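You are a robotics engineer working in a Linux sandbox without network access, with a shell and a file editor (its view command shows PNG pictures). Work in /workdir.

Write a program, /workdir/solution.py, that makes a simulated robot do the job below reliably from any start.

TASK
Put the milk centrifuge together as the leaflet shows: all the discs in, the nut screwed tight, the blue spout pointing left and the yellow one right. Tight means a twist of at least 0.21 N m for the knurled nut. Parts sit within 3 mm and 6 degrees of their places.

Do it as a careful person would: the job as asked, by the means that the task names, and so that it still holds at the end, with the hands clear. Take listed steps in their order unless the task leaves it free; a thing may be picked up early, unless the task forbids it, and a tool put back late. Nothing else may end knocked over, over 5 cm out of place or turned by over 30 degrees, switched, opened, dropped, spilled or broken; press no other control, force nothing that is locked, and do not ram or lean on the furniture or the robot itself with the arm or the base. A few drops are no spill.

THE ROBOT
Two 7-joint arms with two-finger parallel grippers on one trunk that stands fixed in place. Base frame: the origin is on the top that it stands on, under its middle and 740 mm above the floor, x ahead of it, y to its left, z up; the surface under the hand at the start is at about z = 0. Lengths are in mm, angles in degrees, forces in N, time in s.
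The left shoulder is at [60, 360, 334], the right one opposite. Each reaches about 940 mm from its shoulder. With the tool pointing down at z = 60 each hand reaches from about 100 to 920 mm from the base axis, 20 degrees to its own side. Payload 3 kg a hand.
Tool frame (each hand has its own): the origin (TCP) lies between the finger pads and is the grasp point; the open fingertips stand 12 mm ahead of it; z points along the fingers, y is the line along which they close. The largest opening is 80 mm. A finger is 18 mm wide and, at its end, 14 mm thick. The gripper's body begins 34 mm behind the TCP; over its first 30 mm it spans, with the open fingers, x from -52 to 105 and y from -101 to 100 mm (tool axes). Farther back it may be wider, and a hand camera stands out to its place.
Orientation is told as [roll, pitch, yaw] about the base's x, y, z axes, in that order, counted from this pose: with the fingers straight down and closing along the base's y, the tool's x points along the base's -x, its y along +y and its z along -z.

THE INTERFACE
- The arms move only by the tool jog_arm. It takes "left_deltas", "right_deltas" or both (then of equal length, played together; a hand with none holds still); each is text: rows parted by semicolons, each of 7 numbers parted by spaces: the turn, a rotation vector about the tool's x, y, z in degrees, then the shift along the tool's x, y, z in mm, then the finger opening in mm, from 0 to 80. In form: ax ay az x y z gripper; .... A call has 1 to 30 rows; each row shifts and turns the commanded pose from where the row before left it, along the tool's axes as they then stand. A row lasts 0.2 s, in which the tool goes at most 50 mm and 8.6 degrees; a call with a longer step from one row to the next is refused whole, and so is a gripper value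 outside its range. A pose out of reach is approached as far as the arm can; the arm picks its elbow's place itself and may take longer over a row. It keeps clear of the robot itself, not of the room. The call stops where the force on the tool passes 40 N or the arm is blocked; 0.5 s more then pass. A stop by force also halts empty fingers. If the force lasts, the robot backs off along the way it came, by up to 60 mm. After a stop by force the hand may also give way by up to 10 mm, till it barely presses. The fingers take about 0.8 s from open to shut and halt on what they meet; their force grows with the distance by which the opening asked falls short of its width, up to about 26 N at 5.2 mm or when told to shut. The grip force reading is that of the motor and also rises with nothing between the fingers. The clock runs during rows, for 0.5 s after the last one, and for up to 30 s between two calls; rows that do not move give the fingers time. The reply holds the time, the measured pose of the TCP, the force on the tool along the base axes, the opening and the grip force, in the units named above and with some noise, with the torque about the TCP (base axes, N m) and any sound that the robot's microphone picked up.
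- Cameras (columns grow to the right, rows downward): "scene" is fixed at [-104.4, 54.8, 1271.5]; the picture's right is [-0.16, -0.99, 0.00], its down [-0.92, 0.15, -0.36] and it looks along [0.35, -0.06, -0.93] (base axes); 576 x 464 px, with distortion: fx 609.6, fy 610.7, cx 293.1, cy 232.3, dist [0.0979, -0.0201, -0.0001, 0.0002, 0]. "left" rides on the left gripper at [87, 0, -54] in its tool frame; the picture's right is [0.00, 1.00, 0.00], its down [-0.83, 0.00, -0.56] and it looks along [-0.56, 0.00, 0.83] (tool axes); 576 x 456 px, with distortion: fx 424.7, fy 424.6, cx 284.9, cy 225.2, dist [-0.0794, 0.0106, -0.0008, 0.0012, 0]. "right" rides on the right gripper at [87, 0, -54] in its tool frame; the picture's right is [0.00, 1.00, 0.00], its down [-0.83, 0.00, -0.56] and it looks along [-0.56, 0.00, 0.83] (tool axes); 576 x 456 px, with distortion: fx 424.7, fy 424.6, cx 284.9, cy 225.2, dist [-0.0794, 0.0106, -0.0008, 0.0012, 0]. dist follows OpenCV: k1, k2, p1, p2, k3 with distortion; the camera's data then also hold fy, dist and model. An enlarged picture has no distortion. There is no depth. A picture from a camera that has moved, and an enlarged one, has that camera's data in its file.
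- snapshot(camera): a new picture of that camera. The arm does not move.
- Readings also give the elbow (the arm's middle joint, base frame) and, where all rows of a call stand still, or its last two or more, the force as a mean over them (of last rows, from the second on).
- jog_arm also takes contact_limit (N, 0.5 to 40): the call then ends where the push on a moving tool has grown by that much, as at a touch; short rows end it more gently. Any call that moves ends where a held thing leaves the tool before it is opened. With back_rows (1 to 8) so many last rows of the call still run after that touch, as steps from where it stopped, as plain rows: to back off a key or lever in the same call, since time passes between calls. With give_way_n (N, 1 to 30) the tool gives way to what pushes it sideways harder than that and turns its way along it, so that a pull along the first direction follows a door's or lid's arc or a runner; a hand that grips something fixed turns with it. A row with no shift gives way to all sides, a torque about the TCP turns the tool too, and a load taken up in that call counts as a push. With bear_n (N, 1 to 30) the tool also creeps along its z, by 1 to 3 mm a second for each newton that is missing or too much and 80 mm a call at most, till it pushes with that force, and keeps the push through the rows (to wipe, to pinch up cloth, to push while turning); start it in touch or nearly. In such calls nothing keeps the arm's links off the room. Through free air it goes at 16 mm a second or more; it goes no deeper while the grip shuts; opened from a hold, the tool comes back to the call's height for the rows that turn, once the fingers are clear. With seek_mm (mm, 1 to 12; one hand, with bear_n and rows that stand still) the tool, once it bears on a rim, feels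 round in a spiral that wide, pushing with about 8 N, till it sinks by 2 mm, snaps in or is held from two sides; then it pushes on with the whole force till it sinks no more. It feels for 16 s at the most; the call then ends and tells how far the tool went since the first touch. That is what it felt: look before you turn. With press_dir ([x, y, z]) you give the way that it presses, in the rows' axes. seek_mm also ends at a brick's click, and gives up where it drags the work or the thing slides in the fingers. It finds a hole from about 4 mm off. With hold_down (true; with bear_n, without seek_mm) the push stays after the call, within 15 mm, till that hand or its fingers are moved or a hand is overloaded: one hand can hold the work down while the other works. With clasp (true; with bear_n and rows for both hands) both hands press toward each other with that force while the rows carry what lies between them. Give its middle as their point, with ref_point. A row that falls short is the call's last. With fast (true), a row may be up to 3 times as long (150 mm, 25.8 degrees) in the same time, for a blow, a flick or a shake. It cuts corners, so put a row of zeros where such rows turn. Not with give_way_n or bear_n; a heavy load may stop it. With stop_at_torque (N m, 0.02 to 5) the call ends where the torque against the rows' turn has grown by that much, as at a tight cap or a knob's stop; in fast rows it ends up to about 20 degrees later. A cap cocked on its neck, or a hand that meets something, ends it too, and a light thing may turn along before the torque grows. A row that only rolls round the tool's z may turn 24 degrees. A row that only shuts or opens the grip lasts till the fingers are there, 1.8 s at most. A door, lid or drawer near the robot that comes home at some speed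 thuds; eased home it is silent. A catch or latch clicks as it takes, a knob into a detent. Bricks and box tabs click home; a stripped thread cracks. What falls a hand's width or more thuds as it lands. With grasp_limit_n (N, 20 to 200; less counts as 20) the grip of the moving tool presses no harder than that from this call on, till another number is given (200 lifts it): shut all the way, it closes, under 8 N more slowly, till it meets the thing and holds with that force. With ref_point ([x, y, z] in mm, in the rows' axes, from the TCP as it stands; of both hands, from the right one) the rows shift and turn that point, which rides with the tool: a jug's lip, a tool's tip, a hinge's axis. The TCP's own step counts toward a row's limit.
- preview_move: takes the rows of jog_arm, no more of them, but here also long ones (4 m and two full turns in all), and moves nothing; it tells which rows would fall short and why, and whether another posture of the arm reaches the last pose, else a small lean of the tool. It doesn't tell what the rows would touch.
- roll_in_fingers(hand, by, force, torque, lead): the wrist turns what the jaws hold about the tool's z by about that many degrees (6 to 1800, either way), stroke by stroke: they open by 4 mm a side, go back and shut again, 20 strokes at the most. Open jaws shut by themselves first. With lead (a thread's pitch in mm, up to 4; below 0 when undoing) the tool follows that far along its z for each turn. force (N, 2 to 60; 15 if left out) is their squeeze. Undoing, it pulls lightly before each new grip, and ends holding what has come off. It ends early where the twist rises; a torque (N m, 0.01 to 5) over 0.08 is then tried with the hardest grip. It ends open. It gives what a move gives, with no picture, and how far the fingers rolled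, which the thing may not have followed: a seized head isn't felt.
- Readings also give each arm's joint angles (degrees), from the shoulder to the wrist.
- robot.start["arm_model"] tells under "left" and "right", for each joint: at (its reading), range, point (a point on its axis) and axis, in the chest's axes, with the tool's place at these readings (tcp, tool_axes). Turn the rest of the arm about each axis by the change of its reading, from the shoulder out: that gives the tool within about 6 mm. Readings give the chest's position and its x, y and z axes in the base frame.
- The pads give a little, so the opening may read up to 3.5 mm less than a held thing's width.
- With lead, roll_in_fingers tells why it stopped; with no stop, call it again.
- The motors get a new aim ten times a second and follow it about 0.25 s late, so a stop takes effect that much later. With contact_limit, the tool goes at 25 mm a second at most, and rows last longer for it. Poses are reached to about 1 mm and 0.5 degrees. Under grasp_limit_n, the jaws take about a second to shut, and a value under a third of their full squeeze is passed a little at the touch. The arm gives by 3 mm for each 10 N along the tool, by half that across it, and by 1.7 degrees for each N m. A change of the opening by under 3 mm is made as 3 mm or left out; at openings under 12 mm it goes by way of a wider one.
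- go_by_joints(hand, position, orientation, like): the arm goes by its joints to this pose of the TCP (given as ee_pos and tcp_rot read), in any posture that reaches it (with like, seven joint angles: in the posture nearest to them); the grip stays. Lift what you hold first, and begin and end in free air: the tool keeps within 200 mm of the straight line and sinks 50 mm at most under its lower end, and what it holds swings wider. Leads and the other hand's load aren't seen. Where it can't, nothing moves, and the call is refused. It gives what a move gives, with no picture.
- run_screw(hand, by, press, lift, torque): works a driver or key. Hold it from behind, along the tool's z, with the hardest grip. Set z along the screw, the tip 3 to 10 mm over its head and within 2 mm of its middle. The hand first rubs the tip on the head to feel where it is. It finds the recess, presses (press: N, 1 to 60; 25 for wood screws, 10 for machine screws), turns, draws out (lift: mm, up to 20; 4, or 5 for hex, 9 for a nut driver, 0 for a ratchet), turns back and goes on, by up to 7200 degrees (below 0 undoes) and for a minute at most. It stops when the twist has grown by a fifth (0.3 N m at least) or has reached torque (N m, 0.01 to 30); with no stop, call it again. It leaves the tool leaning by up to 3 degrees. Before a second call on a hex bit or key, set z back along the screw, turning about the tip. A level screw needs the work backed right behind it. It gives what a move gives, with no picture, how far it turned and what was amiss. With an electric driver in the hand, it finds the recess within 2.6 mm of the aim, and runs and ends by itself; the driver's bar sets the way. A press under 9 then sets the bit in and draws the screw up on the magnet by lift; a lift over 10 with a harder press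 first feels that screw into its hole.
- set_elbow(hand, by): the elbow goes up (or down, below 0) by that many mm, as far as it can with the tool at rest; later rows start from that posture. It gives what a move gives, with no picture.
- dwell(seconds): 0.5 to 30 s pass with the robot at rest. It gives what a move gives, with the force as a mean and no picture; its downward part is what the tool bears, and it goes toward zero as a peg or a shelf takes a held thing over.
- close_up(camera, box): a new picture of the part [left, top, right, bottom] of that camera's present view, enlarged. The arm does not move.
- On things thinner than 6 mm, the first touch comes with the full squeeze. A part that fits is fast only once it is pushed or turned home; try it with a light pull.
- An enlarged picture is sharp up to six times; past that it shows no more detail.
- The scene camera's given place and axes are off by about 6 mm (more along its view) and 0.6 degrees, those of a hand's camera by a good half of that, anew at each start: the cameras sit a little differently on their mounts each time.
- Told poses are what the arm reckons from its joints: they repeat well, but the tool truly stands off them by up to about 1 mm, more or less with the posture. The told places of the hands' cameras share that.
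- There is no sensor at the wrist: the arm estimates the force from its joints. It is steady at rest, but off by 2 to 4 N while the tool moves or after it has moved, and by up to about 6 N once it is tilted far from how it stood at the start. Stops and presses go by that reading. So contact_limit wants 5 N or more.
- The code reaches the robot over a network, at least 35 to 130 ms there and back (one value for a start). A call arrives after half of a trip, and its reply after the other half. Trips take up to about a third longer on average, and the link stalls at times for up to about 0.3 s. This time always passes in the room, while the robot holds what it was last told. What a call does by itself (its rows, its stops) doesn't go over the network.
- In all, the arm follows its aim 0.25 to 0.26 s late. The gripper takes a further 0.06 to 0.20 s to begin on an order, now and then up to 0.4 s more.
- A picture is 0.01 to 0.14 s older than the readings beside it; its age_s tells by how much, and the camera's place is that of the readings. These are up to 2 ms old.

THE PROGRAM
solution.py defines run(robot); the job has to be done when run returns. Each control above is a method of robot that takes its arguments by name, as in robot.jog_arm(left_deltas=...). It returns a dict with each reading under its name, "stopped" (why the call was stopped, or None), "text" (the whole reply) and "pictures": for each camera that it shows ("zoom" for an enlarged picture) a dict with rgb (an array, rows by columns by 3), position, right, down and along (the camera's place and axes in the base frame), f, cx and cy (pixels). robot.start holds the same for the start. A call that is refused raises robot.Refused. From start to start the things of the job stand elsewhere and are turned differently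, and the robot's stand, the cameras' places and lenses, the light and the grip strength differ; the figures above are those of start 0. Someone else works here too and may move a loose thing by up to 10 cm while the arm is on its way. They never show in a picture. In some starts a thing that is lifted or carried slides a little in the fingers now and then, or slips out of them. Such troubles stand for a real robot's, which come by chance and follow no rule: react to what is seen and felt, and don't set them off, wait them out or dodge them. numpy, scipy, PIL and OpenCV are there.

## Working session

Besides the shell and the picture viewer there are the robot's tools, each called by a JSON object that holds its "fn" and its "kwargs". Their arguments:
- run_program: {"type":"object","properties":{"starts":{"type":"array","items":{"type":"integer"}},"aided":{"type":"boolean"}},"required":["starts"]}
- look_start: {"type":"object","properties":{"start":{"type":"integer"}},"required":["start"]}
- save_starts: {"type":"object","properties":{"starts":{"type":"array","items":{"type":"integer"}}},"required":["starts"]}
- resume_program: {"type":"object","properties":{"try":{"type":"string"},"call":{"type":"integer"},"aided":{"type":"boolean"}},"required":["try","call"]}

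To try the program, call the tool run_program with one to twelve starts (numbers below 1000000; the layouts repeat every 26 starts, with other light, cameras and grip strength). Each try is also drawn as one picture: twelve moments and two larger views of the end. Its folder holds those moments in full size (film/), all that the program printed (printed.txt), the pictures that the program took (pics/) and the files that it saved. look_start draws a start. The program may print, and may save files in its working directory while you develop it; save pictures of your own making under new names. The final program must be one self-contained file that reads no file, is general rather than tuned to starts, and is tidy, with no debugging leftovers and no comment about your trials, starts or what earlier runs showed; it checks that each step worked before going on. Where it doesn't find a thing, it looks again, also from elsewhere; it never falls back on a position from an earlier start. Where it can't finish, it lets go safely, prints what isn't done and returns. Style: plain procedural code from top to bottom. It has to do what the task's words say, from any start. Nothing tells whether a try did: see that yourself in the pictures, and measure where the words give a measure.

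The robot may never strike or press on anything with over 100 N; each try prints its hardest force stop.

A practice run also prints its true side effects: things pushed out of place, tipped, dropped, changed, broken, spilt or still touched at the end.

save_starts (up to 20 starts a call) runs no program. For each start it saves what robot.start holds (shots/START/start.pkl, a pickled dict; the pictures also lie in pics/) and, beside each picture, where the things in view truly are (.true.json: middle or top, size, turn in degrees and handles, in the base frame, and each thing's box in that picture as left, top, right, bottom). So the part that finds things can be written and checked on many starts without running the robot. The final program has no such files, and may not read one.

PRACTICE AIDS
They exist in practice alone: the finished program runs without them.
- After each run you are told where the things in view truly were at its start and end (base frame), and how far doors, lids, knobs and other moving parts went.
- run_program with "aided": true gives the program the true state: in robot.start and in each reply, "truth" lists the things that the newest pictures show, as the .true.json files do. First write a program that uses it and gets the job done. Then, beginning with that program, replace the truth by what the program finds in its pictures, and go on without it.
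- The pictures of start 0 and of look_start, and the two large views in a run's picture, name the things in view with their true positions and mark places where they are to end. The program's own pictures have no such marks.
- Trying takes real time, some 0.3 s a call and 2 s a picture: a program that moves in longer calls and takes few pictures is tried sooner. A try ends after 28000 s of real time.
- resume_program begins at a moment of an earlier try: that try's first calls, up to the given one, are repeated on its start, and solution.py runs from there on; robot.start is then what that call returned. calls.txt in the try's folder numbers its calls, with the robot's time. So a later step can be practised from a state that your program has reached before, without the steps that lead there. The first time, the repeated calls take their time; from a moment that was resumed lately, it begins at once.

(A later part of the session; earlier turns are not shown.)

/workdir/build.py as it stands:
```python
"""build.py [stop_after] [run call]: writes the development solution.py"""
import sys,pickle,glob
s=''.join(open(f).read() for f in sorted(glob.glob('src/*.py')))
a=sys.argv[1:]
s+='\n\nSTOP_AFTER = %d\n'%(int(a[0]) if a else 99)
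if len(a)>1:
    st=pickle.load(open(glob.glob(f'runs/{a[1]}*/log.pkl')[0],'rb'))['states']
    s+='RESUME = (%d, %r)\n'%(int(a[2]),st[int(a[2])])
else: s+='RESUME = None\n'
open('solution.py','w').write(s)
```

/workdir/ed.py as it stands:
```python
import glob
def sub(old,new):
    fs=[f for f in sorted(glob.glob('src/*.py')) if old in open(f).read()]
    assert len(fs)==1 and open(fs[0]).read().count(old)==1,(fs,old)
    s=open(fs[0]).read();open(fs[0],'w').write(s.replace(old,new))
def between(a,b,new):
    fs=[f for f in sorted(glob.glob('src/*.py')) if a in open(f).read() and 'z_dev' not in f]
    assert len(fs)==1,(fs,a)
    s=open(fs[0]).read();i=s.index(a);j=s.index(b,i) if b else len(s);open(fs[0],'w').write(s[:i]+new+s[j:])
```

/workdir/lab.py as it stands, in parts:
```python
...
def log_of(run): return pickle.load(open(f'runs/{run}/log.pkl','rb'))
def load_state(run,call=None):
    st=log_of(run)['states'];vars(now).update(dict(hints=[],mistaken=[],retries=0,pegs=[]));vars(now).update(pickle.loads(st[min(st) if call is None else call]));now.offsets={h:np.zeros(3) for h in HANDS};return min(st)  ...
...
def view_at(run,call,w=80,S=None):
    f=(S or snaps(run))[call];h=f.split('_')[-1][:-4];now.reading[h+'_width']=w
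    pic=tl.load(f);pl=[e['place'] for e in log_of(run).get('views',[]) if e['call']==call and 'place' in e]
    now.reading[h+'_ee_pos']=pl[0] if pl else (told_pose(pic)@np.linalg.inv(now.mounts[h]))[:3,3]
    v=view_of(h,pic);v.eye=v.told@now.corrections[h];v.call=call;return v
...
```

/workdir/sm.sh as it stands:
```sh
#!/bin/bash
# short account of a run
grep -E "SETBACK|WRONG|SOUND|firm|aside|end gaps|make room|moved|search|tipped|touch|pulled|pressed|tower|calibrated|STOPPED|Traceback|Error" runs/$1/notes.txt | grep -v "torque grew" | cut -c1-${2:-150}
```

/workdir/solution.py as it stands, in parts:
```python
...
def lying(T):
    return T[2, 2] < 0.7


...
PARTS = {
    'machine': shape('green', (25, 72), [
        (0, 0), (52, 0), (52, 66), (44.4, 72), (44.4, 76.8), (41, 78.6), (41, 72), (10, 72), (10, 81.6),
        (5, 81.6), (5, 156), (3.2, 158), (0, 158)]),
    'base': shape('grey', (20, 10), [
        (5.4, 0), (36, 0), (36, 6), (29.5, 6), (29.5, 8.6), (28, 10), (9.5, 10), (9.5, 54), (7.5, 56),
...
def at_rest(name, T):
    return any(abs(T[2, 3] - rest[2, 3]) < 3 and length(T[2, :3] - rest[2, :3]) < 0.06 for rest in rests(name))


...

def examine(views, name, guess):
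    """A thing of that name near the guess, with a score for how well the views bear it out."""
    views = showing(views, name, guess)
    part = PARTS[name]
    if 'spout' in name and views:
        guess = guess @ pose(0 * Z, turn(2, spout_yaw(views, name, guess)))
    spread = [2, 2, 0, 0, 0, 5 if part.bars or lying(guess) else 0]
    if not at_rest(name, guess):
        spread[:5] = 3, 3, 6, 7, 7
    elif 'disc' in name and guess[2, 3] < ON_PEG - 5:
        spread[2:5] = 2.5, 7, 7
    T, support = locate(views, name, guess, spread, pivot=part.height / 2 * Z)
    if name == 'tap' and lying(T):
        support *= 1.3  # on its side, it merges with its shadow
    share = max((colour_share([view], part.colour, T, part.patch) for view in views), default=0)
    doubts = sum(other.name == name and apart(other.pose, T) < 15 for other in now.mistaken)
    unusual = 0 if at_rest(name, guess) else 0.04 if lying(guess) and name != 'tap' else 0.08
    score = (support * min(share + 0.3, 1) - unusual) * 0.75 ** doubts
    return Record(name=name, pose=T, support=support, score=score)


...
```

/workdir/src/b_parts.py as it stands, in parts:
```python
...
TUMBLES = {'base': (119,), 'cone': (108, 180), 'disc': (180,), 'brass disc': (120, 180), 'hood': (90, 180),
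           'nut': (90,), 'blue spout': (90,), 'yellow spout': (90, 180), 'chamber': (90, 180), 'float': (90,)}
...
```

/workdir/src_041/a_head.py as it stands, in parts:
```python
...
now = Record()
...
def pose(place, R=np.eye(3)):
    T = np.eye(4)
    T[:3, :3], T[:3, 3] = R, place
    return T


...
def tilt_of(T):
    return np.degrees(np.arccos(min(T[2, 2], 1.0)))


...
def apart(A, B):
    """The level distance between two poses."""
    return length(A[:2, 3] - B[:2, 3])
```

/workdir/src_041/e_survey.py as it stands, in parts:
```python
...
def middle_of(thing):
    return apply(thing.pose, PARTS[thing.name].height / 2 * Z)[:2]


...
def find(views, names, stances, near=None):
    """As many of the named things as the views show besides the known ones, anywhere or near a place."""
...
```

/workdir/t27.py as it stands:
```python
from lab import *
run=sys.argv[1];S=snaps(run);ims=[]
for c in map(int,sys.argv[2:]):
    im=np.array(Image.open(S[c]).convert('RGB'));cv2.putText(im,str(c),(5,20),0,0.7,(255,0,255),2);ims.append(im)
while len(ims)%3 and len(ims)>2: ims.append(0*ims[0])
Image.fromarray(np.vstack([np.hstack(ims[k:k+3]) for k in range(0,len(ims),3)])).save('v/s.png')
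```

```bash
cd /workdir; cat > t64.py <<'E'
from lab import *
for run in sys.argv[1:]:
    L=log_of(run);W={e['call']:e['width'] for e in L['views']};out=[]
    for name in TUMBLES:
        es=[x for x in L['log'] if x.get('name')==name and 'camera' in x and not x['held']]
        if not es: continue
        e=es[0];load_state(run,max(k for k in L['states'] if k<=e['call']))
        if not hasattr(now,'leaflet'): now.leaflet=pose((2000,0,0))
        now.loose=[t for t in now.loose if apart(t.pose,e['pose'])>25]
        cs=[c for c in sorted(W) if c<=e['call']][-2:];vs=[view_at(run,c,W[c]) for c in cs]
        f=[find(vs,[name],[st],e['pose'][:2,3]) for st in (rests,tumbles)]
        out.append('%s %.2f/%s'%(name[:6],f[0][0].score if f[0] else 0,'%.2f@%d'%(f[1][0].score,tilt_of(f[1][0].pose)) if f[1] else '-'))
    print(run,' | '.join(out),flush=True)
E
(timeout 560 python3 t64.py 037_start55 037_start90 036_start64 036_start62 036_start29 > /tmp/a.txt 2>&1 &  timeout 560 python3 t64.py 036_start34 036_start39 036_start40 036_start42 036_start44 > /tmp/b.txt 2>&1; wait); cat /tmp/a.txt /tmp/b.txt
```

```text
037_start55 base 0.32/- | cone 0.37/- | disc 0.54/- | brass  0.57/- | hood 0.38/0.22@176 | nut 0.44/- | blue s 0.35/- | yellow 0.39/0.27@177 | chambe 0.39/0.25@177 | float 0.44/-
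037_start90 base 0.50/- | cone 0.40/- | disc 0.50/- | brass  0.52/- | hood 0.38/0.24@177 | nut 0.23/- | blue s 0.47/- | yellow 0.32/- | chambe 0.41/0.27@178 | float 0.28/-
036_start64 base 0.41/- | cone 0.36/- | disc 0.45/- | brass  0.50/- | hood 0.42/- | nut 0.22/- | blue s 0.48/- | yellow 0.36/0.29@179 | chambe 0.32/- | float 0.31/-
036_start62 base 0.40/- | cone 0.42/- | disc 0.60/- | brass  0.62/- | hood 0.46/0.31@179 | nut 0.36/- | blue s 0.54/- | yellow 0.36/0.33@177 | chambe 0.35/- | float 0.36/-
036_start29 base 0.43/- | cone 0.40/- | disc 0.49/- | brass  0.70/- | hood 0.44/0.44@179 | nut 0.45/- | blue s 0.36/- | yellow 0.32/0.29@177 | chambe 0.38/0.22@178 | float 0.41/-
036_start34 base 0.47/- | cone 0.52/- | disc 0.44/- | brass  0.62/- | hood 0.54/0.48@179 | nut 0.45/- | blue s 0.57/- | yellow 0.56/0.56@177 | chambe 0.45/0.28@179 | float 0.47/-
036_start39 base 0.40/- | cone 0.49/- | disc 0.58/- | brass  0.56/- | hood 0.47/0.45@179 | nut 0.39/- | blue s 0.46/- | yellow 0.44/0.29@179 | chambe 0.45/0.24@177 | float 0.48/-
036_start40 base 0.50/- | cone 0.47/- | disc 0.46/- | brass  0.47/- | hood 0.45/0.36@179 | nut 0.48/- | blue s 0.47/- | yellow 0.45/0.31@177 | chambe 0.38/0.25@177 | float 0.39/-
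036_start42 base 0.46/- | cone 0.44/- | disc 0.51/- | brass  0.66/- | hood 0.49/0.48@179 | nut 0.43/- | blue s 0.51/- | yellow 0.42/0.34@177 | chambe 0.40/0.24@178 | float 0.45/-
036_start44 base 0.45/- | cone 0.48/- | disc 0.60/- | brass  0.52/- | hood 0.47/0.24@177 | nut 0.38/- | blue s 0.45/- | yellow 0.40/0.27@177 | chambe 0.44/0.24@177 | float 0.41/-
```

```bash
cd /workdir; cat > t65.py <<'E'
from lab import *
for run in sys.argv[1:]:
    L=log_of(run);W={e['call']:e['width'] for e in L['views']}
    for e in [e for e in L['log'] if e.get('laid')]:
        name=e['laid'];load_state(run,e['calls'][0])
        cs=[c for c in W if e['calls'][0]<c<=e['calls'][1]]
        vs=[view_at(run,c,W[c]) for c in cs[:2]];m=middle_of(Record(name=name,pose=e['pose']))
        print(run,name,e['tilt'],len(cs),[[['%.2f@%d'%(t.score,tilt_of(t.pose)) for t in find(views,[name],[st],m)] for st in (rests,landings,tumbles)] for views in (vs[:1],vs)],flush=True)
E
(timeout 560 python3 t65.py 041_start52 041_start53 > /tmp/a.txt 2>&1 &  timeout 560 python3 t65.py 041_start56 > /tmp/b.txt 2>&1; wait); cat /tmp/a.txt /tmp/b.txt
```

```text
041_start52 disc 180 2 [[['0.59@22'], ['0.51@25'], ['0.49@176']], [['0.35@23'], ['0.29@1'], ['0.46@178']]]
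041_start52 base 119 2 [[[], [], ['0.39@119']], [[], [], ['0.35@119']]]
041_start52 hood 90 2 [[[], [], ['0.32@88']], [[], [], ['0.34@89']]]
041_start52 blue spout 180 2 [[['0.44@0'], ['0.36@0'], []], [['0.33@0'], ['0.26@0'], []]]
041_start52 chamber 90 2 [[[], [], ['0.49@90']], [[], [], ['0.44@89']]]
041_start53 cone 108 2 [[[], [], ['0.37@108']], [[], [], ['0.30@107']]]
041_start53 brass disc 180 2 [[['0.53@2'], ['0.49@5'], ['0.48@176']], [['0.36@0'], ['0.29@5'], ['0.44@179']]]
041_start53 hood 180 2 [[['0.26@0'], ['0.33@2'], ['0.68@178']], [[], ['0.24@0'], ['0.53@179']]]
041_start53 float 90 2 [[[], [], ['0.24@90']], [[], [], ['0.33@89']]]
041_start53 nut 180 2 [[['0.49@0'], ['0.42@10'], ['0.30@96']], [['0.39@0'], [], []]]
041_start56 cone 180 2 [[[], ['0.25@14'], ['0.52@179']], [[], [], ['0.48@179']]]
041_start56 brass disc 120 2 [[[], [], ['0.32@117']], [[], [], ['0.35@118']]]
041_start56 hood 124 2 [[['0.26@0'], ['0.31@4'], ['0.65@178']], [[], ['0.23@1'], ['0.52@179']]]
041_start56 blue spout 90 2 [[[], [], ['0.29@89']], [[], [], ['0.39@90']]]
041_start56 yellow spout 180 2 [[['0.24@0'], [], ['0.50@179']], [[], [], ['0.45@179']]]
041_start56 chamber 180 8 [[['0.28@0'], ['0.37@13'], ['0.61@176']], [[], [], ['0.46@179']]]
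041_start56 float 180 2 [[['0.30@0'], ['0.30@11'], []], [['0.36@0'], ['0.30@1'], []]]
```

```bash
cd /workdir; python3 - <<'E'
from ed import *
sub("""    unusual = 0 if at_rest(name, guess) else 0.04 if lying(guess) and name != 'tap' else 0.08
    score = (support * min(share + 0.3, 1) - unusual) * 0.75 ** doubts
""","""    score = (support * min(share + 0.3, 1) - handicap(name, guess)) * 0.75 ** doubts
""")
sub("""def examine(views, name, guess):""","""def handicap(name, T):
    \"\"\"How much better an unusual pose must be borne out; the wide parts look much alike both ways up.\"\"\"
    if at_rest(name, T):
        return 0
    if name == 'tap' or not lying(T):
        return 0.08
    return 0.14 if T[2, 2] < -0.9 and PARTS[name].radius > 30 else 0.04


def examine(views, name, guess):""")
E
python3 build.py && python3 -c "import runpy;runpy.run_path('solution.py')"
```

```text
(no output)
```

{"fn": "run_program", "kwargs": {"starts": [78,79,80,81,82,83,84,85,86,87,88,89]}}

```text
start 78: the program ran to its end; ended at 1162 s after 886 calls; force stops 1, the hardest at 40 N; side effects: none; picture: runs/042_start78/film.png
truly, at the start (base frame, mm): bowl base middle [509.0, 10.0, 28.0], turned 114.0 degrees; rubber ring middle [609.0, 452.0, 4.0], turned 42.0 degrees; feed cone middle [534.0, 328.0, 24.0], turned -1.0 degrees; cone disc middle [215.0, 288.0, 7.0], turned 165.0 degrees; cone disc middle [299.0, 231.0, 25.0], turned -90.0 degrees; cone disc middle [299.0, 149.0, 25.0], turned -90.0 degrees; cone disc middle [259.0, 22.0, 11.0], turned 141.0 degrees; cone disc middle [381.0, 313.0, 25.0], turned -90.0 degrees; cone disc middle [381.0, 231.0, 25.0], turned -90.0 degrees; cone disc middle [381.0, 149.0, 25.0], turned -90.0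 degrees; brass top disc middle [397.0, -3.0, 11.0], turned -42.0 degrees; bowl hood middle [558.0, 218.0, 26.0], turned -132.0 degrees; skim milk spout middle [207.0, -313.0, 26.0], turned -69.0 degrees; cream spout middle [205.0, -540.0, 19.0], turned -143.0 degrees; float chamber middle [445.0, -184.0, 21.0], turned -143.0 degrees; red float middle [616.0, -504.0, 8.0], turned 138.0 degrees
truly, at the end (base frame, mm): bowl hood middle [310.0, -99.0, 122.0], turned 172.0 degrees; skim milk spout middle [311.0, -72.0, 98.0], turned -90.0 degrees; cream spout middle [308.0, -127.0, 137.0], turned -93.0 degrees; float chamber middle [309.0, -100.0, 171.0], turned -112.0 degrees; milk bowl middle [310.0, -99.0, 222.0], turned -54.0 degrees; tap plug middle [310.0, -100.0, 237.0], turned 91.0 degrees
missing []
Setback: the base is not where it was.
missing ['base']
The centrifuge is put together.

start 79: the program ran to its end; ended at 1086 s after 850 calls; force stops 0; side effects: none; picture: runs/042_start79/film.png
truly, at the start (base frame, mm): bowl base middle [601.0, 213.0, 28.0], turned 103.0 degrees; rubber ring middle [530.0, 384.0, 4.0], turned -89.0 degrees; feed cone middle [399.0, 393.0, 24.0], turned -60.0 degrees; cone disc middle [290.0, 416.0, 7.0], turned 139.0 degrees; cone disc middle [313.0, 188.0, 25.0], turned -89.0 degrees; cone disc middle [315.0, 106.0, 25.0], turned -89.0 degrees; cone disc middle [316.0, 24.0, 25.0], turned -89.0 degrees; cone disc middle [393.0, 272.0, 25.0], turned -89.0 degrees; cone disc middle [395.0, 190.0, 25.0], turned -89.0 degrees; cone disc middle [397.0, 108.0, 25.0], turned -89.0 degrees; brass top disc middle [398.0, 26.0, 29.0], turned -89.0 degrees; bowl hood middle [506.0, 248.0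, 26.0], turned -90.0 degrees; skim milk spout middle [343.0, -226.0, 26.0], turned -15.0 degrees; cream spout middle [129.0, -498.0, 19.0], turned 179.0 degrees; float chamber middle [514.0, 67.0, 21.0], turned -173.0 degrees; red float middle [295.0, -380.0, 8.0], turned -88.0 degrees
truly, at the end (base frame, mm): skim milk spout middle [309.0, -72.0, 98.0], turned -89.0 degrees; cream spout middle [310.0, -128.0, 137.0], turned -88.0 degrees; float chamber middle [309.0, -100.0, 171.0], turned 161.0 degrees; red float middle [310.0, -101.0, 177.0], turned -57.0 degrees; milk bowl middle [310.0, -100.0, 222.0], turned 125.0 degrees; tap plug middle [311.0, -100.0, 237.0], turned -89.0 degrees
missing []
The centrifuge is put together.

start 80: the program ran to its end; ended at 1192 s after 859 calls; force stops 1, the hardest at 40 N; side effects: none; picture: runs/042_start80/film.png
truly, at the start (base frame, mm): bowl base middle [521.0, 61.0, 28.0], turned 174.0 degrees; rubber ring middle [432.0, 502.0, 4.0], turned -95.0 degrees; feed cone middle [568.0, 224.0, 24.0], turned -85.0 degrees; cone disc middle [249.0, 401.0, 12.0], turned 0.0 degrees; cone disc middle [290.0, 298.0, 25.0], turned -95.0 degrees; cone disc middle [283.0, 216.0, 25.0], turned -95.0 degrees; cone disc middle [277.0, 135.0, 25.0], turned -95.0 degrees; cone disc middle [378.0, 373.0, 25.0], turned -95.0 degrees; cone disc middle [371.0, 291.0, 25.0], turned -95.0 degrees; cone disc middle [365.0, 210.0, 25.0], turned -95.0 degrees; brass top disc middle [391.0, 55.0, 11.0], turned 77.0 degrees; bowl hood middle [622.0, 388.0, 26.0], turned 70.0 degrees; skim milk spout middle [151.0, -188.0, 26.0], turned -129.0 degrees; cream spout middle [282.0, -369.0, 19.0], turned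 7.0 degrees; float chamber middle [409.0, -185.0, 21.0], turned 29.0 degrees; red float middle [381.0, -562.0, 8.0], turned -164.0 degrees
truly, at the end (base frame, mm): bowl hood middle [310.0, 0.0, 122.0], turned 9.0 degrees; skim milk spout middle [311.0, 28.0, 98.0], turned -90.0 degrees; cream spout middle [310.0, -28.0, 137.0], turned -91.0 degrees; float chamber middle [310.0, 0.0, 171.0], turned 27.0 degrees; milk bowl middle [310.0, -1.0, 222.0], turned -6.0 degrees; tap plug middle [310.0, -1.0, 237.0], turned 90.0 degrees; knurled nut middle [310.0, 0.0, 155.0], turned 172.0 degrees
missing []
Setback: the left arm was stopped on its way: stopped (left hand): the held thing left the tool; the commanded pose is now the measured one.
Setback: the yellow spout has slipped.
The centrifuge is put together.

start 81: the program ran to its end; ended at 1284 s after 906 calls; force stops 0; side effects: none; picture: runs/042_start81/film.png
truly, at the start (base frame, mm): bowl base middle [510.0, -100.0, 28.0], turned -102.0 degrees; rubber ring middle [560.0, 157.0, 4.0], turned 85.0 degrees; feed cone middle [547.0, 266.0, 24.0], turned 54.0 degrees; cone disc middle [275.0, 387.0, 11.0], turned -179.0 degrees; cone disc middle [248.0, 302.0, 11.0], turned 147.0 degrees; cone disc middle [281.0, 205.0, 25.0], turned -109.0 degrees; cone disc middle [255.0, 127.0, 25.0], turned -109.0 degrees; cone disc middle [411.0, 334.0, 25.0], turned -109.0 degrees; cone disc middle [385.0, 256.0, 25.0], turned -109.0 degrees; cone disc middle [404.0, 125.0, 11.0], turned 84.0 degrees; brass top disc middle [328.0, 23.0, 11.0], turned -132.0 degrees; bowl hood middle [532.0, 39.0, 26.0], turned 88.0 degrees; skim milk spout middle [231.0, -186.0, 26.0], turned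 179.0 degrees; cream spout middle [267.0, -348.0, 19.0], turned -160.0 degrees; float chamber middle [443.0, -287.0, 21.0], turned 108.0 degrees; milk bowl middle [560.0, -483.0, 36.0], turned 165.0 degrees
truly, at the end (base frame, mm): skim milk spout middle [310.0, -71.0, 98.0], turned -91.0 degrees; cream spout middle [309.0, -127.0, 137.0], turned -91.0 degrees; milk bowl middle [308.0, -99.0, 222.0], turned -108.0 degrees; tap plug middle [356.0, -10.0, 16.0], turned 141.0 degrees
missing []
720|1001|1701 WRONG
Setback: the tank has slipped.
875|1198|1944 SOUND heard: thud, thud
Setback: the right arm was stopped on its way: stopped (right hand): the held thing left the tool; the commanded pose is now the measured one.
Setback: the fingers do not get down to the tap.
Setback: no hand gets to the tap.
Setback: no hand gets to the tap.
Setback: no hand gets to the tap.
Setback: no hand gets to the tap.
Setback: no hand gets to the tap.
Not done: tap, pressing the tap home, centring the tank.

start 82: the program ran to its end; ended at 1055 s after 846 calls; force stops 0; side effects: none; picture: runs/042_start82/film.png
truly, at the start (base frame, mm): bowl base middle [472.0, 63.0, 28.0], turned 89.0 degrees; rubber ring middle [630.0, 335.0, 4.0], turned 98.0 degrees; feed cone middle [575.0, 196.0, 24.0], turned -56.0 degrees; cone disc middle [263.0, 406.0, 25.0], turned -85.0 degrees; cone disc middle [270.0, 324.0, 25.0], turned -85.0 degrees; cone disc middle [278.0, 243.0, 25.0], turned -85.0 degrees; cone disc middle [332.0, 38.0, 11.0], turned -101.0 degrees; cone disc middle [344.0, 413.0, 25.0], turned -85.0 degrees; cone disc middle [352.0, 332.0, 25.0], turned -85.0 degrees; cone disc middle [360.0, 250.0, 25.0], turned -85.0 degrees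; brass top disc middle [367.0, 168.0, 29.0], turned -85.0 degrees; bowl hood middle [486.0, 311.0, 26.0], turned 131.0 degrees; skim milk spout middle [139.0, -156.0, 26.0], turned -71.0 degrees; cream spout middle [370.0, -376.0, 19.0], turned -79.0 degrees; float chamber middle [456.0, -126.0, 21.0], turned 107.0 degrees; red float middle [641.0, -603.0, 8.0], turned -122.0 degrees
truly, at the end (base frame, mm): skim milk spout middle [311.0, -22.0, 98.0], turned -90.0 degrees; cream spout middle [311.0, -77.0, 137.0], turned -88.0 degrees; float chamber middle [310.0, -51.0, 171.0], turned 47.0 degrees; milk bowl middle [309.0, -50.0, 222.0], turned -36.0 degrees; tap plug middle [310.0, -50.0, 237.0], turned -91.0 degrees
missing []
The centrifuge is put together.

start 83: the program ran to its end; ended at 1153 s after 867 calls; force stops 0; side effects: none; picture: runs/042_start83/film.png
truly, at the start (base frame, mm): bowl base middle [462.0, 275.0, 28.0], turned 99.0 degrees; rubber ring middle [447.0, 658.0, 4.0], turned -20.0 degrees; feed cone middle [585.0, 486.0, 24.0], turned -61.0 degrees; cone disc middle [236.0, 545.0, 25.0], turned -86.0 degrees; cone disc middle [242.0, 463.0, 25.0], turned -86.0 degrees; cone disc middle [294.0, 185.0, 12.0], turned 109.0 degrees; cone disc middle [318.0, 551.0, 25.0], turned -86.0 degrees; cone disc middle [324.0, 469.0, 25.0], turned -86.0 degrees; cone disc middle [378.0, 365.0, 13.0], turned -171.0 degrees; brass top disc middle [408.0, 172.0, 11.0], turned 153.0 degrees; bowl hood middle [470.0, 486.0, 26.0], turned -124.0 degrees; skim milk spout middle [218.0, -92.0, 26.0], turned -102.0 degrees; cream spout middle [266.0, -319.0, 19.0], turned -73.0 degrees; float chamber middle [416.0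, -95.0, 21.0], turned -64.0 degrees; red float middle [303.0, -451.0, 8.0], turned -8.0 degrees; milk bowl middle [454.0, -269.0, 36.0], turned -10.0 degrees
truly, at the end (base frame, mm): skim milk spout middle [310.0, 129.0, 98.0], turned -89.0 degrees; cream spout middle [310.0, 72.0, 137.0], turned -91.0 degrees; milk bowl middle [309.0, 100.0, 222.0], turned 22.0 degrees; tap plug middle [310.0, 99.0, 237.0], turned -90.0 degrees
missing []
The fingers slip on the seated nut: it is as tight as the hardest grip makes it.
The centrifuge is put together.

start 84: the program ran to its end; ended at 1102 s after 806 calls; force stops 0; side effects: none; picture: runs/042_start84/film.png
truly, at the start (base frame, mm): bowl base middle [560.0, 225.0, 28.0], turned 164.0 degrees; rubber ring middle [628.0, 561.0, 4.0], turned 160.0 degrees; feed cone middle [515.0, -28.0, 24.0], turned -148.0 degrees; cone disc middle [204.0, 477.0, 7.0], turned 93.0 degrees; cone disc middle [276.0, 360.0, 7.0], turned 59.0 degrees; cone disc middle [355.0, 284.0, 25.0], turned -85.0 degrees; cone disc middle [362.0, 203.0, 25.0], turned -85.0 degrees; cone disc middle [423.0, 454.0, 25.0], turned -85.0 degrees; cone disc middle [430.0, 373.0, 25.0], turned -85.0 degrees; cone disc middle [437.0, 291.0, 25.0], turned -85.0 degrees; brass top disc middle [444.0, 209.0, 29.0], turned -85.0 degrees; bowl hood middle [627.0, 334.0, 26.0], turned 27.0 degrees; skim milk spout middle [199.0, -81.0, 26.0], turned 175.0 degrees; cream spout middle [230.0, -283.0, 19.0], turned -171.0 degrees; float chamber middle [385.0, -119.0, 21.0], turned -84.0 degrees; red float middle [462.0, -437.0, 8.0], turned 5.0 degrees
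truly, at the end (base frame, mm): skim milk spout middle [310.0, 78.0, 98.0], turned -90.0 degrees; cream spout middle [310.0, 22.0, 137.0], turned -87.0 degrees; float chamber middle [310.0, 51.0, 171.0], turned -111.0 degrees; milk bowl middle [310.0, 50.0, 222.0], turned -57.0 degrees; tap plug middle [310.0, 51.0, 237.0], turned 90.0 degrees
missing []
The centrifuge is put together.

start 85: the program ran to its end; ended at 1250 s after 1007 calls; force stops 0; side effects: none; picture: runs/042_start85/film.png
truly, at the start (base frame, mm): bowl base middle [474.0, -68.0, 28.0], turned 87.0 degrees; rubber ring middle [415.0, 290.0, 4.0], turned 178.0 degrees; feed cone middle [522.0, -264.0, 24.0], turned -167.0 degrees; cone disc middle [287.0, 312.0, 7.0], turned -165.0 degrees; cone disc middle [203.0, 131.0, 25.0], turned -87.0 degrees; cone disc middle [208.0, 49.0, 25.0], turned -87.0 degrees; cone disc middle [213.0, -32.0, 25.0], turned -87.0 degrees; cone disc middle [473.0, 271.0, 11.0], turned -113.0 degrees; cone disc middle [285.0, 136.0, 25.0], turned -87.0 degrees; cone disc middle [290.0, 54.0, 25.0], turned -87.0 degrees; brass top disc middle [295.0, -28.0, 29.0], turned -87.0 degrees; bowl hood middle [514.0, 146.0, 26.0], turned -35.0 degrees; skim milk spout middle [266.0, -386.0, 26.0], turned 79.0 degrees; float chamber middle [416.0, -365.0, 21.0], turned -91.0 degrees; red float middle [435.0, -735.0, 8.0], turned -135.0 degrees; milk bowl middle [521.0, -528.0, 36.0], turned -85.0 degrees
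truly, at the end (base frame, mm): skim milk spout middle [310.0, -172.0, 98.0], turned -90.0 degrees; cream spout middle [308.0, -228.0, 137.0], turned -91.0 degrees; float chamber middle [309.0, -200.0, 171.0], turned -91.0 degrees; red float middle [309.0, -200.0, 177.0], turned 45.0 degrees; milk bowl middle [309.0, -200.0, 222.0], turned -83.0 degrees; tap plug middle [309.0, -199.0, 237.0], turned 91.0 degrees
missing []
601|738|1316 SOUND heard: thud
Setback: the left arm was stopped on its way: stopped (left hand): the held thing left the tool; the commanded pose is now the measured one.
The centrifuge is put together.

start 86: the program ran to its end; ended at 1092 s after 838 calls; force stops 0; side effects: none; picture: runs/042_start86/film.png
truly, at the start (base frame, mm): bowl base middle [532.0, 13.0, 28.0], turned -166.0 degrees; rubber ring middle [526.0, 162.0, 4.0], turned -12.0 degrees; feed cone middle [587.0, 397.0, 24.0], turned -51.0 degrees; cone disc middle [219.0, 391.0, 7.0], turned 29.0 degrees; cone disc middle [194.0, 282.0, 7.0], turned 43.0 degrees; cone disc middle [293.0, 260.0, 25.0], turned -90.0 degrees; cone disc middle [293.0, 178.0, 25.0], turned -90.0 degrees; cone disc middle [374.0, 424.0, 25.0], turned -90.0 degrees; cone disc middle [374.0, 342.0, 25.0], turned -90.0 degrees; cone disc middle [375.0, 260.0, 25.0], turned -90.0 degrees; brass top disc middle [415.0, 108.0, 11.0], turned -16.0 degrees; bowl hood middle [518.0, 267.0, 26.0], turned 155.0 degrees; skim milk spout middle [204.0, -240.0, 26.0], turned -169.0 degrees; cream spout middle [281.0, -424.0, 19.0], turned 83.0 degrees; float chamber middle [388.0, -171.0, 21.0], turned -97.0 degrees; milk bowl middle [473.0, -345.0, 36.0], turned -73.0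 degrees
truly, at the end (base frame, mm): skim milk spout middle [309.0, 28.0, 98.0], turned -91.0 degrees; cream spout middle [310.0, -28.0, 137.0], turned -91.0 degrees; float chamber middle [310.0, 0.0, 171.0], turned -69.0 degrees; red float middle [310.0, 1.0, 177.0], turned 86.0 degrees; milk bowl middle [310.0, 0.0, 222.0], turned -73.0 degrees; tap plug middle [310.0, 0.0, 237.0], turned 90.0 degrees
missing []
The centrifuge is put together.

start 87: the program ran to its end; ended at 1092 s after 837 calls; force stops 0; side effects: none; picture: runs/042_start87/film.png
truly, at the start (base frame, mm): bowl base middle [549.0, 5.0, 28.0], turned -43.0 degrees; rubber ring middle [356.0, 464.0, 4.0], turned 99.0 degrees; feed cone middle [546.0, 230.0, 24.0], turned 149.0 degrees; cone disc middle [220.0, 369.0, 7.0], turned 121.0 degrees; cone disc middle [299.0, 281.0, 25.0], turned -90.0 degrees; cone disc middle [299.0, 199.0, 25.0], turned -90.0 degrees; cone disc middle [254.0, 97.0, 12.0], turned 21.0 degrees; cone disc middle [381.0, 363.0, 25.0], turned -90.0 degrees; cone disc middle [381.0, 281.0, 25.0], turned -90.0 degrees; cone disc middle [381.0, 199.0, 25.0], turned -90.0 degrees; brass top disc middle [398.0, 36.0, 11.0], turned -30.0 degrees; bowl hood middle [556.0, 349.0, 26.0], turned 34.0 degrees; skim milk spout middle [268.0, -288.0, 26.0], turned 2.0 degrees; cream spout middle [277.0, -461.0, 19.0], turned 32.0 degrees; float chamber middle [197.0, -34.0, 21.0], turned -22.0 degrees; milk bowl middle [574.0, -391.0, 36.0], turned -172.0 degrees
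truly, at the end (base frame, mm): skim milk spout middle [310.0, -22.0, 98.0], turned -90.0 degrees; cream spout middle [312.0, -79.0, 137.0], turned -87.0 degrees; float chamber middle [310.0, -51.0, 171.0], turned -52.0 degrees; milk bowl middle [310.0, -50.0, 222.0], turned -145.0 degrees; tap plug middle [310.0, -51.0, 237.0], turned -90.0 degrees
missing []
The centrifuge is put together.

start 88: the program ran to its end; ended at 1172 s after 920 calls; force stops 0; side effects: none; picture: runs/042_start88/film.png
truly, at the start (base frame, mm): bowl base middle [549.0, -37.0, 28.0], turned 104.0 degrees; rubber ring middle [253.0, 348.0, 4.0], turned -62.0 degrees; feed cone middle [618.0, 160.0, 24.0], turned 76.0 degrees; cone disc middle [324.0, 218.0, 25.0], turned -86.0 degrees; cone disc middle [211.0, 81.0, 7.0], turned -75.0 degrees; cone disc middle [337.0, 55.0, 25.0], turned -86.0 degrees; cone disc middle [293.0, -37.0, 12.0], turned -98.0 degrees; cone disc middle [406.0, 225.0, 25.0], turned -86.0 degrees; cone disc middle [413.0, 143.0, 25.0], turned -86.0 degrees; cone disc middle [419.0, 61.0, 25.0], turned -86.0 degrees; brass top disc middle [408.0, -146.0, 11.0], turned 132.0 degrees; bowl hood middle [599.0, 64.0, 26.0], turned 95.0 degrees; skim milk spout middle [283.0, -387.0, 26.0], turned 114.0 degrees; float chamber middle [443.0, -292.0, 21.0], turned 159.0 degrees; red float middle [272.0, -592.0, 8.0], turned -118.0 degrees; milk bowl middle [468.0, -561.0, 36.0], turned -93.0 degrees
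truly, at the end (base frame, mm): skim milk spout middle [310.0, -172.0, 98.0], turned -89.0 degrees; cream spout middle [309.0, -227.0, 137.0], turned -91.0 degrees; milk bowl middle [310.0, -200.0, 222.0], turned -64.0 degrees; tap plug middle [310.0, -201.0, 237.0], turned 90.0 degrees
missing []
Setback: the brass disc does not come up.
490|612|1083 SOUND heard: thud
Setback: the left arm was stopped on its way: stopped (left hand): the held thing left the tool; the commanded pose is now the measured one.
The centrifuge is put together.

start 89: the program ran to its end; ended at 1038 s after 814 calls; force stops 0; side effects: none; picture: runs/042_start89/film.png
truly, at the start (base frame, mm): bowl base middle [424.0, 50.0, 28.0], turned 77.0 degrees; rubber ring middle [519.0, 527.0, 4.0], turned 16.0 degrees; feed cone middle [553.0, 129.0, 24.0], turned 66.0 degrees; cone disc middle [264.0, 481.0, 25.0], turned -87.0 degrees; cone disc middle [268.0, 399.0, 25.0], turned -87.0 degrees; cone disc middle [272.0, 317.0, 25.0], turned -87.0 degrees; cone disc middle [299.0, 194.0, 14.0], turned -166.0 degrees; cone disc middle [346.0, 485.0, 25.0], turned -87.0 degrees; cone disc middle [350.0, 403.0, 25.0], turned -87.0 degrees; cone disc middle [353.0, 321.0, 25.0], turned -87.0 degrees; brass top disc middle [448.0, 167.0, 11.0], turned -88.0 degrees; bowl hood middle [533.0, 398.0, 26.0], turned 58.0 degrees; skim milk spout middle [248.0, -54.0, 26.0], turned -45.0 degrees; cream spout middle [231.0, -258.0, 19.0], turned -76.0 degrees; float chamber middle [408.0, -107.0, 21.0], turned -88.0 degrees; red float middle [610.0, -249.0, 8.0], turned -79.0 degrees
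truly, at the end (base frame, mm): skim milk spout middle [310.0, 129.0, 98.0], turned -89.0 degrees; cream spout middle [310.0, 73.0, 137.0], turned -90.0 degrees; float chamber middle [310.0, 100.0, 171.0], turned -116.0 degrees; milk bowl middle [310.0, 100.0, 222.0], turned 125.0 degrees; tap plug middle [310.0, 100.0, 237.0], turned 91.0 degrees
missing []
The centrifuge is put together.
```

```bash
cd /workdir; for s in 78 80 81 83 85 88; do echo "== $s"; ./sm.sh 042_start$s 230 | grep -vE "calibrated|aside|end gaps|touch|pressed|tower|pulled" | head -40; done
```

```text
== 78
45|94|344 SETBACK the base is not where it was
50|106|365 search [510.   11.3] ['base'] 1 [('base', array([500.3,  79.7,   0. ]), 0, 0.58), ('base', array([500.1,  79.6,   0. ]), 0, 0.52)]
468|609|1053 STOPPED jog_arm stopped in row 1 (left hand): the force on the tool passed its limit at 40 N (the readings are from after the 
590|785|1366    firm at 24.90 [-0.22, 0.02, 0.08]
598|795|1464    firm at 37.40 [-0.23, 0.08, 0.46]
605|803|1535    firm at 3.90 [-0.2, 0.06, 0.01]
612|811|1608    firm at 4.20 [-0.18, 0.14, -0.09]
== 80
283|382|755    tipped [-11.8  -4.    0. ]
351|481|891 STOPPED go_by_joints stopped (left hand): the held thing left the tool; the commanded pose is now the measured one
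351|481|891 SETBACK the left arm was stopped on its way: stopped (left hand): the held thing left the tool; the commanded pose is now the measured one
357|495|907 search [372.  375.3] ['disc'] 1 [('disc', array([372.1, 381.3,  19.8]), 28, 0.59), ('disc', array([372. , 381.2,  20. ]), 28, 0.53)]
472|651|1146 STOPPED jog_arm stopped in row 20 (left hand): the force on the tool passed its limit at 40 N (the readings are from after the
578|815|1398    firm at 201.90 [0.1, -0.07, -0.12]
585|825|1501    firm at 2.00 [0.41, 0.07, 0.08]
592|833|1595    firm at 0.40 [0.08, 0.0, -0.17]
647|908|1727 SETBACK the yellow spout has slipped
648|909|1727 STOPPED jog_arm stopped in row 1 (left hand): the held thing left the tool; the commanded pose is now the measured one
656|929|1760 search [ 336.7 -362. ] ['yellow spout'] 1 [('yellow spout', array([ 249.8, -388.5,    0. ]), 0, 0.49), ('yellow spout', array([ 248.6, -388.9,    0. ]), 0, 0.43)]
== 81
618|858|1441    firm at 12.80 [0.0, -0.02, -0.21]
625|866|1504    firm at 1.90 [-0.09, -0.12, 0.0]
720|1001|1701 WRONG
823|1130|1855 SETBACK the tank has slipped
824|1131|1856 STOPPED jog_arm stopped in row 1 (right hand): the held thing left the tool; the commanded pose is now the measured one
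828|1138|1868 search [ 630.6 -464.9] ['tank'] 1 [('tank', array([ 581.7, -483.9,    4.3]), 0, 0.38), ('tank', array([ 580.5, -484. ,    0. ]), 0, 0.35)]
875|1198|1944 STOPPED go_by_joints stopped (right hand): the held thing left the tool; the commanded pose is now the measured one
875|1198|1944 SOUND heard: thud, thud
875|1198|1944 SETBACK the right arm was stopped on its way: stopped (right hand): the held thing left the tool; the commanded pose is now the measured one
879|1212|1978 search [ 505.4 -136.6] ['tap'] 1 [('tap', array([325.6,  13.6,  10.9]), 94, 0.29), ('tap', array([325. ,  12.7,  10.9]), 94, 0.23)]
893|1248|2007 SETBACK the fingers do not get down to the tap
894|1250|2013 SETBACK no hand gets to the tap
895|1256|2021 SETBACK no hand gets to the tap
896|1262|2030 SETBACK no hand gets to the tap
897|1268|2038 SETBACK no hand gets to the tap
898|1274|2046 SETBACK no hand gets to the tap
== 83
553|762|1272    firm at 204.50 [0.04, -0.27, -0.27]
646|902|1777 make room tap -inf
== 85
194|249|550    tipped [-15.5   3.6   0. ]
200|256|567    tipped [14.6 -4.1 -0. ]
407|500|910    tipped [-13.6  -7.7   0. ]
415|509|957    tipped [13.5  9.7 -0. ]
601|738|1316 STOPPED go_by_joints stopped (left hand): the held thing left the tool; the commanded pose is now the measured one
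601|738|1316 SOUND heard: thud
601|738|1316 SETBACK the left arm was stopped on its way: stopped (left hand): the held thing left the tool; the commanded pose is now the measured one
608|752|1332 search [400.2 -92. ] ['nut'] 1 [('nut', array([380.6, -93. ,   0. ]), 0, 0.48), ('nut', array([380.8, -92.4,   0. ]), 0, 0.41)]
706|894|1515    firm at 9.10 [-0.31, -0.05, 0.34]
719|913|1587    firm at 1.40 [-0.15, -0.4, -0.29]
726|920|1638    firm at 4.70 [-0.18, -0.08, 0.26]
== 88
434|534|964 STOPPED jog_arm stopped in row 3 (left hand): the held thing left the tool; the commanded pose is now the measured one
434|534|964 SETBACK the brass disc does not come up
441|548|983 search [ 408.3 -145.2] ['brass disc'] 1 [('brass disc', array([ 399.2, -140.2,   -2.3]), 1, 0.73), ('brass disc', array([ 399.2, -140.4,   -1. ]), 0, 0.66)]
490|612|1083 STOPPED go_by_joints stopped (left hand): the held thing left the tool; the commanded pose is now the measured one
490|612|1083 SOUND heard: thud
490|612|1083 SETBACK the left arm was stopped on its way: stopped (left hand): the held thing left the tool; the commanded pose is now the measured one
497|628|1106 search [ 457.2 -115.3] ['hood'] 1 [('hood', array([ 494.2, -135.3,    0. ]), 0, 0.55), ('hood', array([ 493.8, -135.6,    0. ]), 0, 0.5)]
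663|867|1473    firm at 190.50 [0.0, -0.12, 0.06]
670|875|1529    firm at 1.50 [-0.19, -0.06, -0.04]
677|882|1587    firm at 1.20 [-0.19, 0.17, -0.16]
783|1013|1781    tipped [ 0.  -1.2 -0. ]
```

```bash
cd /workdir; tail -42 runs/042_start81/notes.txt | cut -c1-220; grep -B12 -A8 "40 N" runs/042_start78/notes.txt | cut -c1-200;  grep -B12 -A8 "40 N" runs/042_start80/notes.txt | cut -c1-200; python3 t27.py 042_start81 $(grep snapshot runs/042_start81/calls.txt | awk '{print $1}' | tail -6)
```

```text
856|1175|1916 seated tank [-0.4  0.8  0.6] tilt 0.06 yaw 0.00 0.53
856|1175|1916    level [-0.4  0.8  0.4] 0.49
856|1175|1916 RIGHT
856|1175|1916 ===== tap
858|1178|1920    review tap 0.58 0.39
858|1178|1920 plan tap right [-67.7  17.2  87.2 150.4 -32.8  33.1 -84. ] pitch 0 span 14 88.40 67.47
862|1184|1925 measured tap [ 446.5 -185.3   -0.4] [ 0.5  0.6 -0.4] tilt 0.00 0.50
862|1184|1925    level [ 446.6 -185.4   -0. ] 0.49
864|1185|1927 measured tap [ 446.4 -185.1   -0.7] [-0.1  0.3 -0.6] tilt 0.00 0.51
864|1185|1927    level [ 446.7 -185.3   -0.1] 0.50
867|1189|1930    lower  0.45
867|1189|1930 down [-0.2 -0.3  0.5] [-0.6, -0.7, 0.3]
868|1190|1932 shut 13.60 25.50 [-0.1, -0.7, 0.2]
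869|1190|1932 gripped [ 0.1 -0.3 78.4] [ 0.2 -0.1  0.2] 0.53 free [ 1.  -0.  -1.3] [ 0.1  0.6 -0. ] 0.58
872|1194|1938 in hand tap same 0.62 slid 0.62 [ 0.  -0.  -0.1] [0.  0.3 0. ] 13.30 of 0.58
872|1194|1938 place tap [ -1.  -46.5  38.9 145.5  28.3  75.8 -69. ] 52.14
872|1194|1938 refused right [-67.5  15.6  87.2 150.6 -29.9  32.2 -85.1] [-22.1 -16.6  44.9 122.4  -8.1  54.2 -80.6]
875|1198|1944 STOPPED go_by_joints stopped (right hand): the held thing left the tool; the commanded pose is now the measured one
875|1198|1944 SOUND heard: thud, thud
875|1198|1944 SETBACK the right arm was stopped on its way: stopped (right hand): the held thing left the tool; the commanded pose is now the measured one
875|1198|1944 ===== tap
879|1212|1978 search [ 505.4 -136.6] ['tap'] 1 [('tap', array([325.6,  13.6,  10.9]), 94, 0.29), ('tap', array([325. ,  12.7,  10.9]), 94, 0.23)]
881|1231|1994    review tap 0.29 3.34
881|1231|1994 plan tap left [  1.6  28.8  37.1 132.6  47.5  35.2  51. ] pitch 42 span 14 26.68 22.36
882|1234|1996    end gaps [171.9 367.  422.1 147.8  -0.8  66. ]
887|1240|2001 measured tap [326.   12.6  10.2] [ 1.  -0.1 -0.7] tilt 93.50 0.23
889|1242|2002 measured tap [326.   12.7  10.7] [-0.1  0.1  0.5] tilt 93.50 0.23
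891|1245|2004    lower stopped in row 8 (left hand): the force on the tool changed  11.62
892|1246|2006    lower stopped in row 3 (left hand): the force on the tool changed  10.52
893|1248|2007    lower stopped in row 3 (left hand): the force on the tool changed  9.72
893|1248|2007 down [0.9 0.4 9.7] [1.9, 0.6, 1.2]
893|1248|2007 SETBACK the fingers do not get down to the tap
894|1250|2008 ===== tap
894|1250|2013 SETBACK no hand gets to the tap
895|1256|2017 ===== tap
895|1256|2021 SETBACK no hand gets to the tap
896|1262|2025 ===== tap
896|1262|2030 SETBACK no hand gets to the tap
897|1268|2034 ===== tap
897|1268|2038 SETBACK no hand gets to the tap
898|1274|2041 ===== tap
898|1274|2046 SETBACK no hand gets to the tap
456|594|1037 seated brass disc [-0.3 -0.6 -1.1] tilt 0.19 yaw 0.00 0.59
456|594|1037    level [ 0.  -0.2 -0.3] 0.52
456|594|1037 RIGHT
456|594|1037 ===== hood
458|598|1043    review hood 0.59 0.55
458|598|1043 plan hood left [ 15.   15.6   0.7 134.   -0.4  30.5 -59. ] pitch 0 span 44 101.55 81.22
462|603|1047 measured hood [558.3 218.1  -1.1] [-0.4 -1.4 -1.1] tilt 0.18 0.58
462|603|1047    level [558.2 218.5  -0.4] 0.50
464|604|1049 measured hood [558.5 217.9  -1. ] [ 0.3 -0.6 -0.6] tilt 0.28 0.56
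464|604|1049    level [558.4 218.3  -0.8] 0.49
467|608|1052    lower  -0.53
467|608|1052 down [-0.5 -0.1 -0.5] [-0.8, 0.8, 0.9]
468|609|1053 STOPPED jog_arm stopped in row 1 (left hand): the force on the tool passed its limit at 40 N (the readings are from after the 
468|609|1053 shut 43.70 39.10 [0.0, 0.2, 1.6]
469|609|1054 gripped [-0.4  0.  55.2] [-0.4 -0.2 -0.3] 0.58 free [-0.1 -0.   0. ] [ 0.  -0.1  0. ] 0.59
472|612|1060 in hand hood same 0.62 slid 0.62 [-0. -0.  0.] [0. 0. 0.] 43.70 of 0.59
472|612|1060 place hood [  2.7   4.7  59.1 129.6  -5.7  48.4 -69. ] 54.70
475|616|1067 in hand hood same 0.48 slid 0.59 [-0.2  0.   0.8] [-0.  -0.2 -0. ] 43.40 of 0.59
477|617|1069 in hand hood same 0.58 slid 0.58 [-0. -0. -0.] [ 0. -0.  0.] 43.40 of 0.59
477|617|1069 under [  0.5   0.1 119.1] 0.60
483|627|1093    lower stopped in row 5 (left hand): the force on the tool changed  1.79
455|629|1111    level [622.1 387.4  -0.4] 0.51
457|630|1113 measured hood [622.7 387.2  -0.9] [ 0.6 -0.2 -0.6] tilt 0.43 0.64
457|630|1113    level [622.2 387.3  -0.6] 0.54
460|635|1116    lower  0.34
460|635|1116 down [0.6 0.3 0.3] [2.7, -1.6, 0.7]
461|637|1118 shut 43.50 34.10 [1.8, 0.7, 1.1]
462|637|1119 gripped [ 0.3 -0.5 55.5] [ 0.4 -0.  -0.3] 0.67 free [-0.1  0.   0. ] [-0.  -0.1  0. ] 0.68
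465|640|1125 in hand hood same 0.65 slid 0.65 [-0.1 -0.   0. ] [ 0. -0. -0.] 43.50 of 0.68
465|640|1125 place hood [ 58.1 -11.2  -2.9 145.5  -0.8  45.9 -19. ] 54.93
468|644|1133 in hand hood same 0.66 slid 0.66 [-0.  0.  0.] [-0. -0. -0.] 43.50 of 0.68
470|645|1136 in hand hood same 0.68 slid 0.68 [-0.1  0.   0. ] [-0.  -0.1  0. ] 43.50 of 0.68
470|645|1136 under [ -0.    1.3 119.4] 0.50
472|651|1146 STOPPED jog_arm stopped in row 20 (left hand): the force on the tool passed its limit at 40 N (the readings are from after the
472|651|1146    lower stopped in row 20 (left hand): the force on the tool passed  13.97
474|654|1163    lower stopped in row 4 (left hand): the force on the tool changed  1.77
474|654|1163 lowered [ 0.   0.1 -0.7] home 0.00 [0.7, -0.2, -0.4]
478|658|1176 seated hood [ 0.4 -0.4 -0.9] tilt 0.54 yaw -0.00 0.59
478|658|1176    level [ 0.1  0.2 -0.3] 0.50
478|658|1176 RIGHT
478|658|1176 ===== nut
482|666|1183    review nut 0.51 1.00
```

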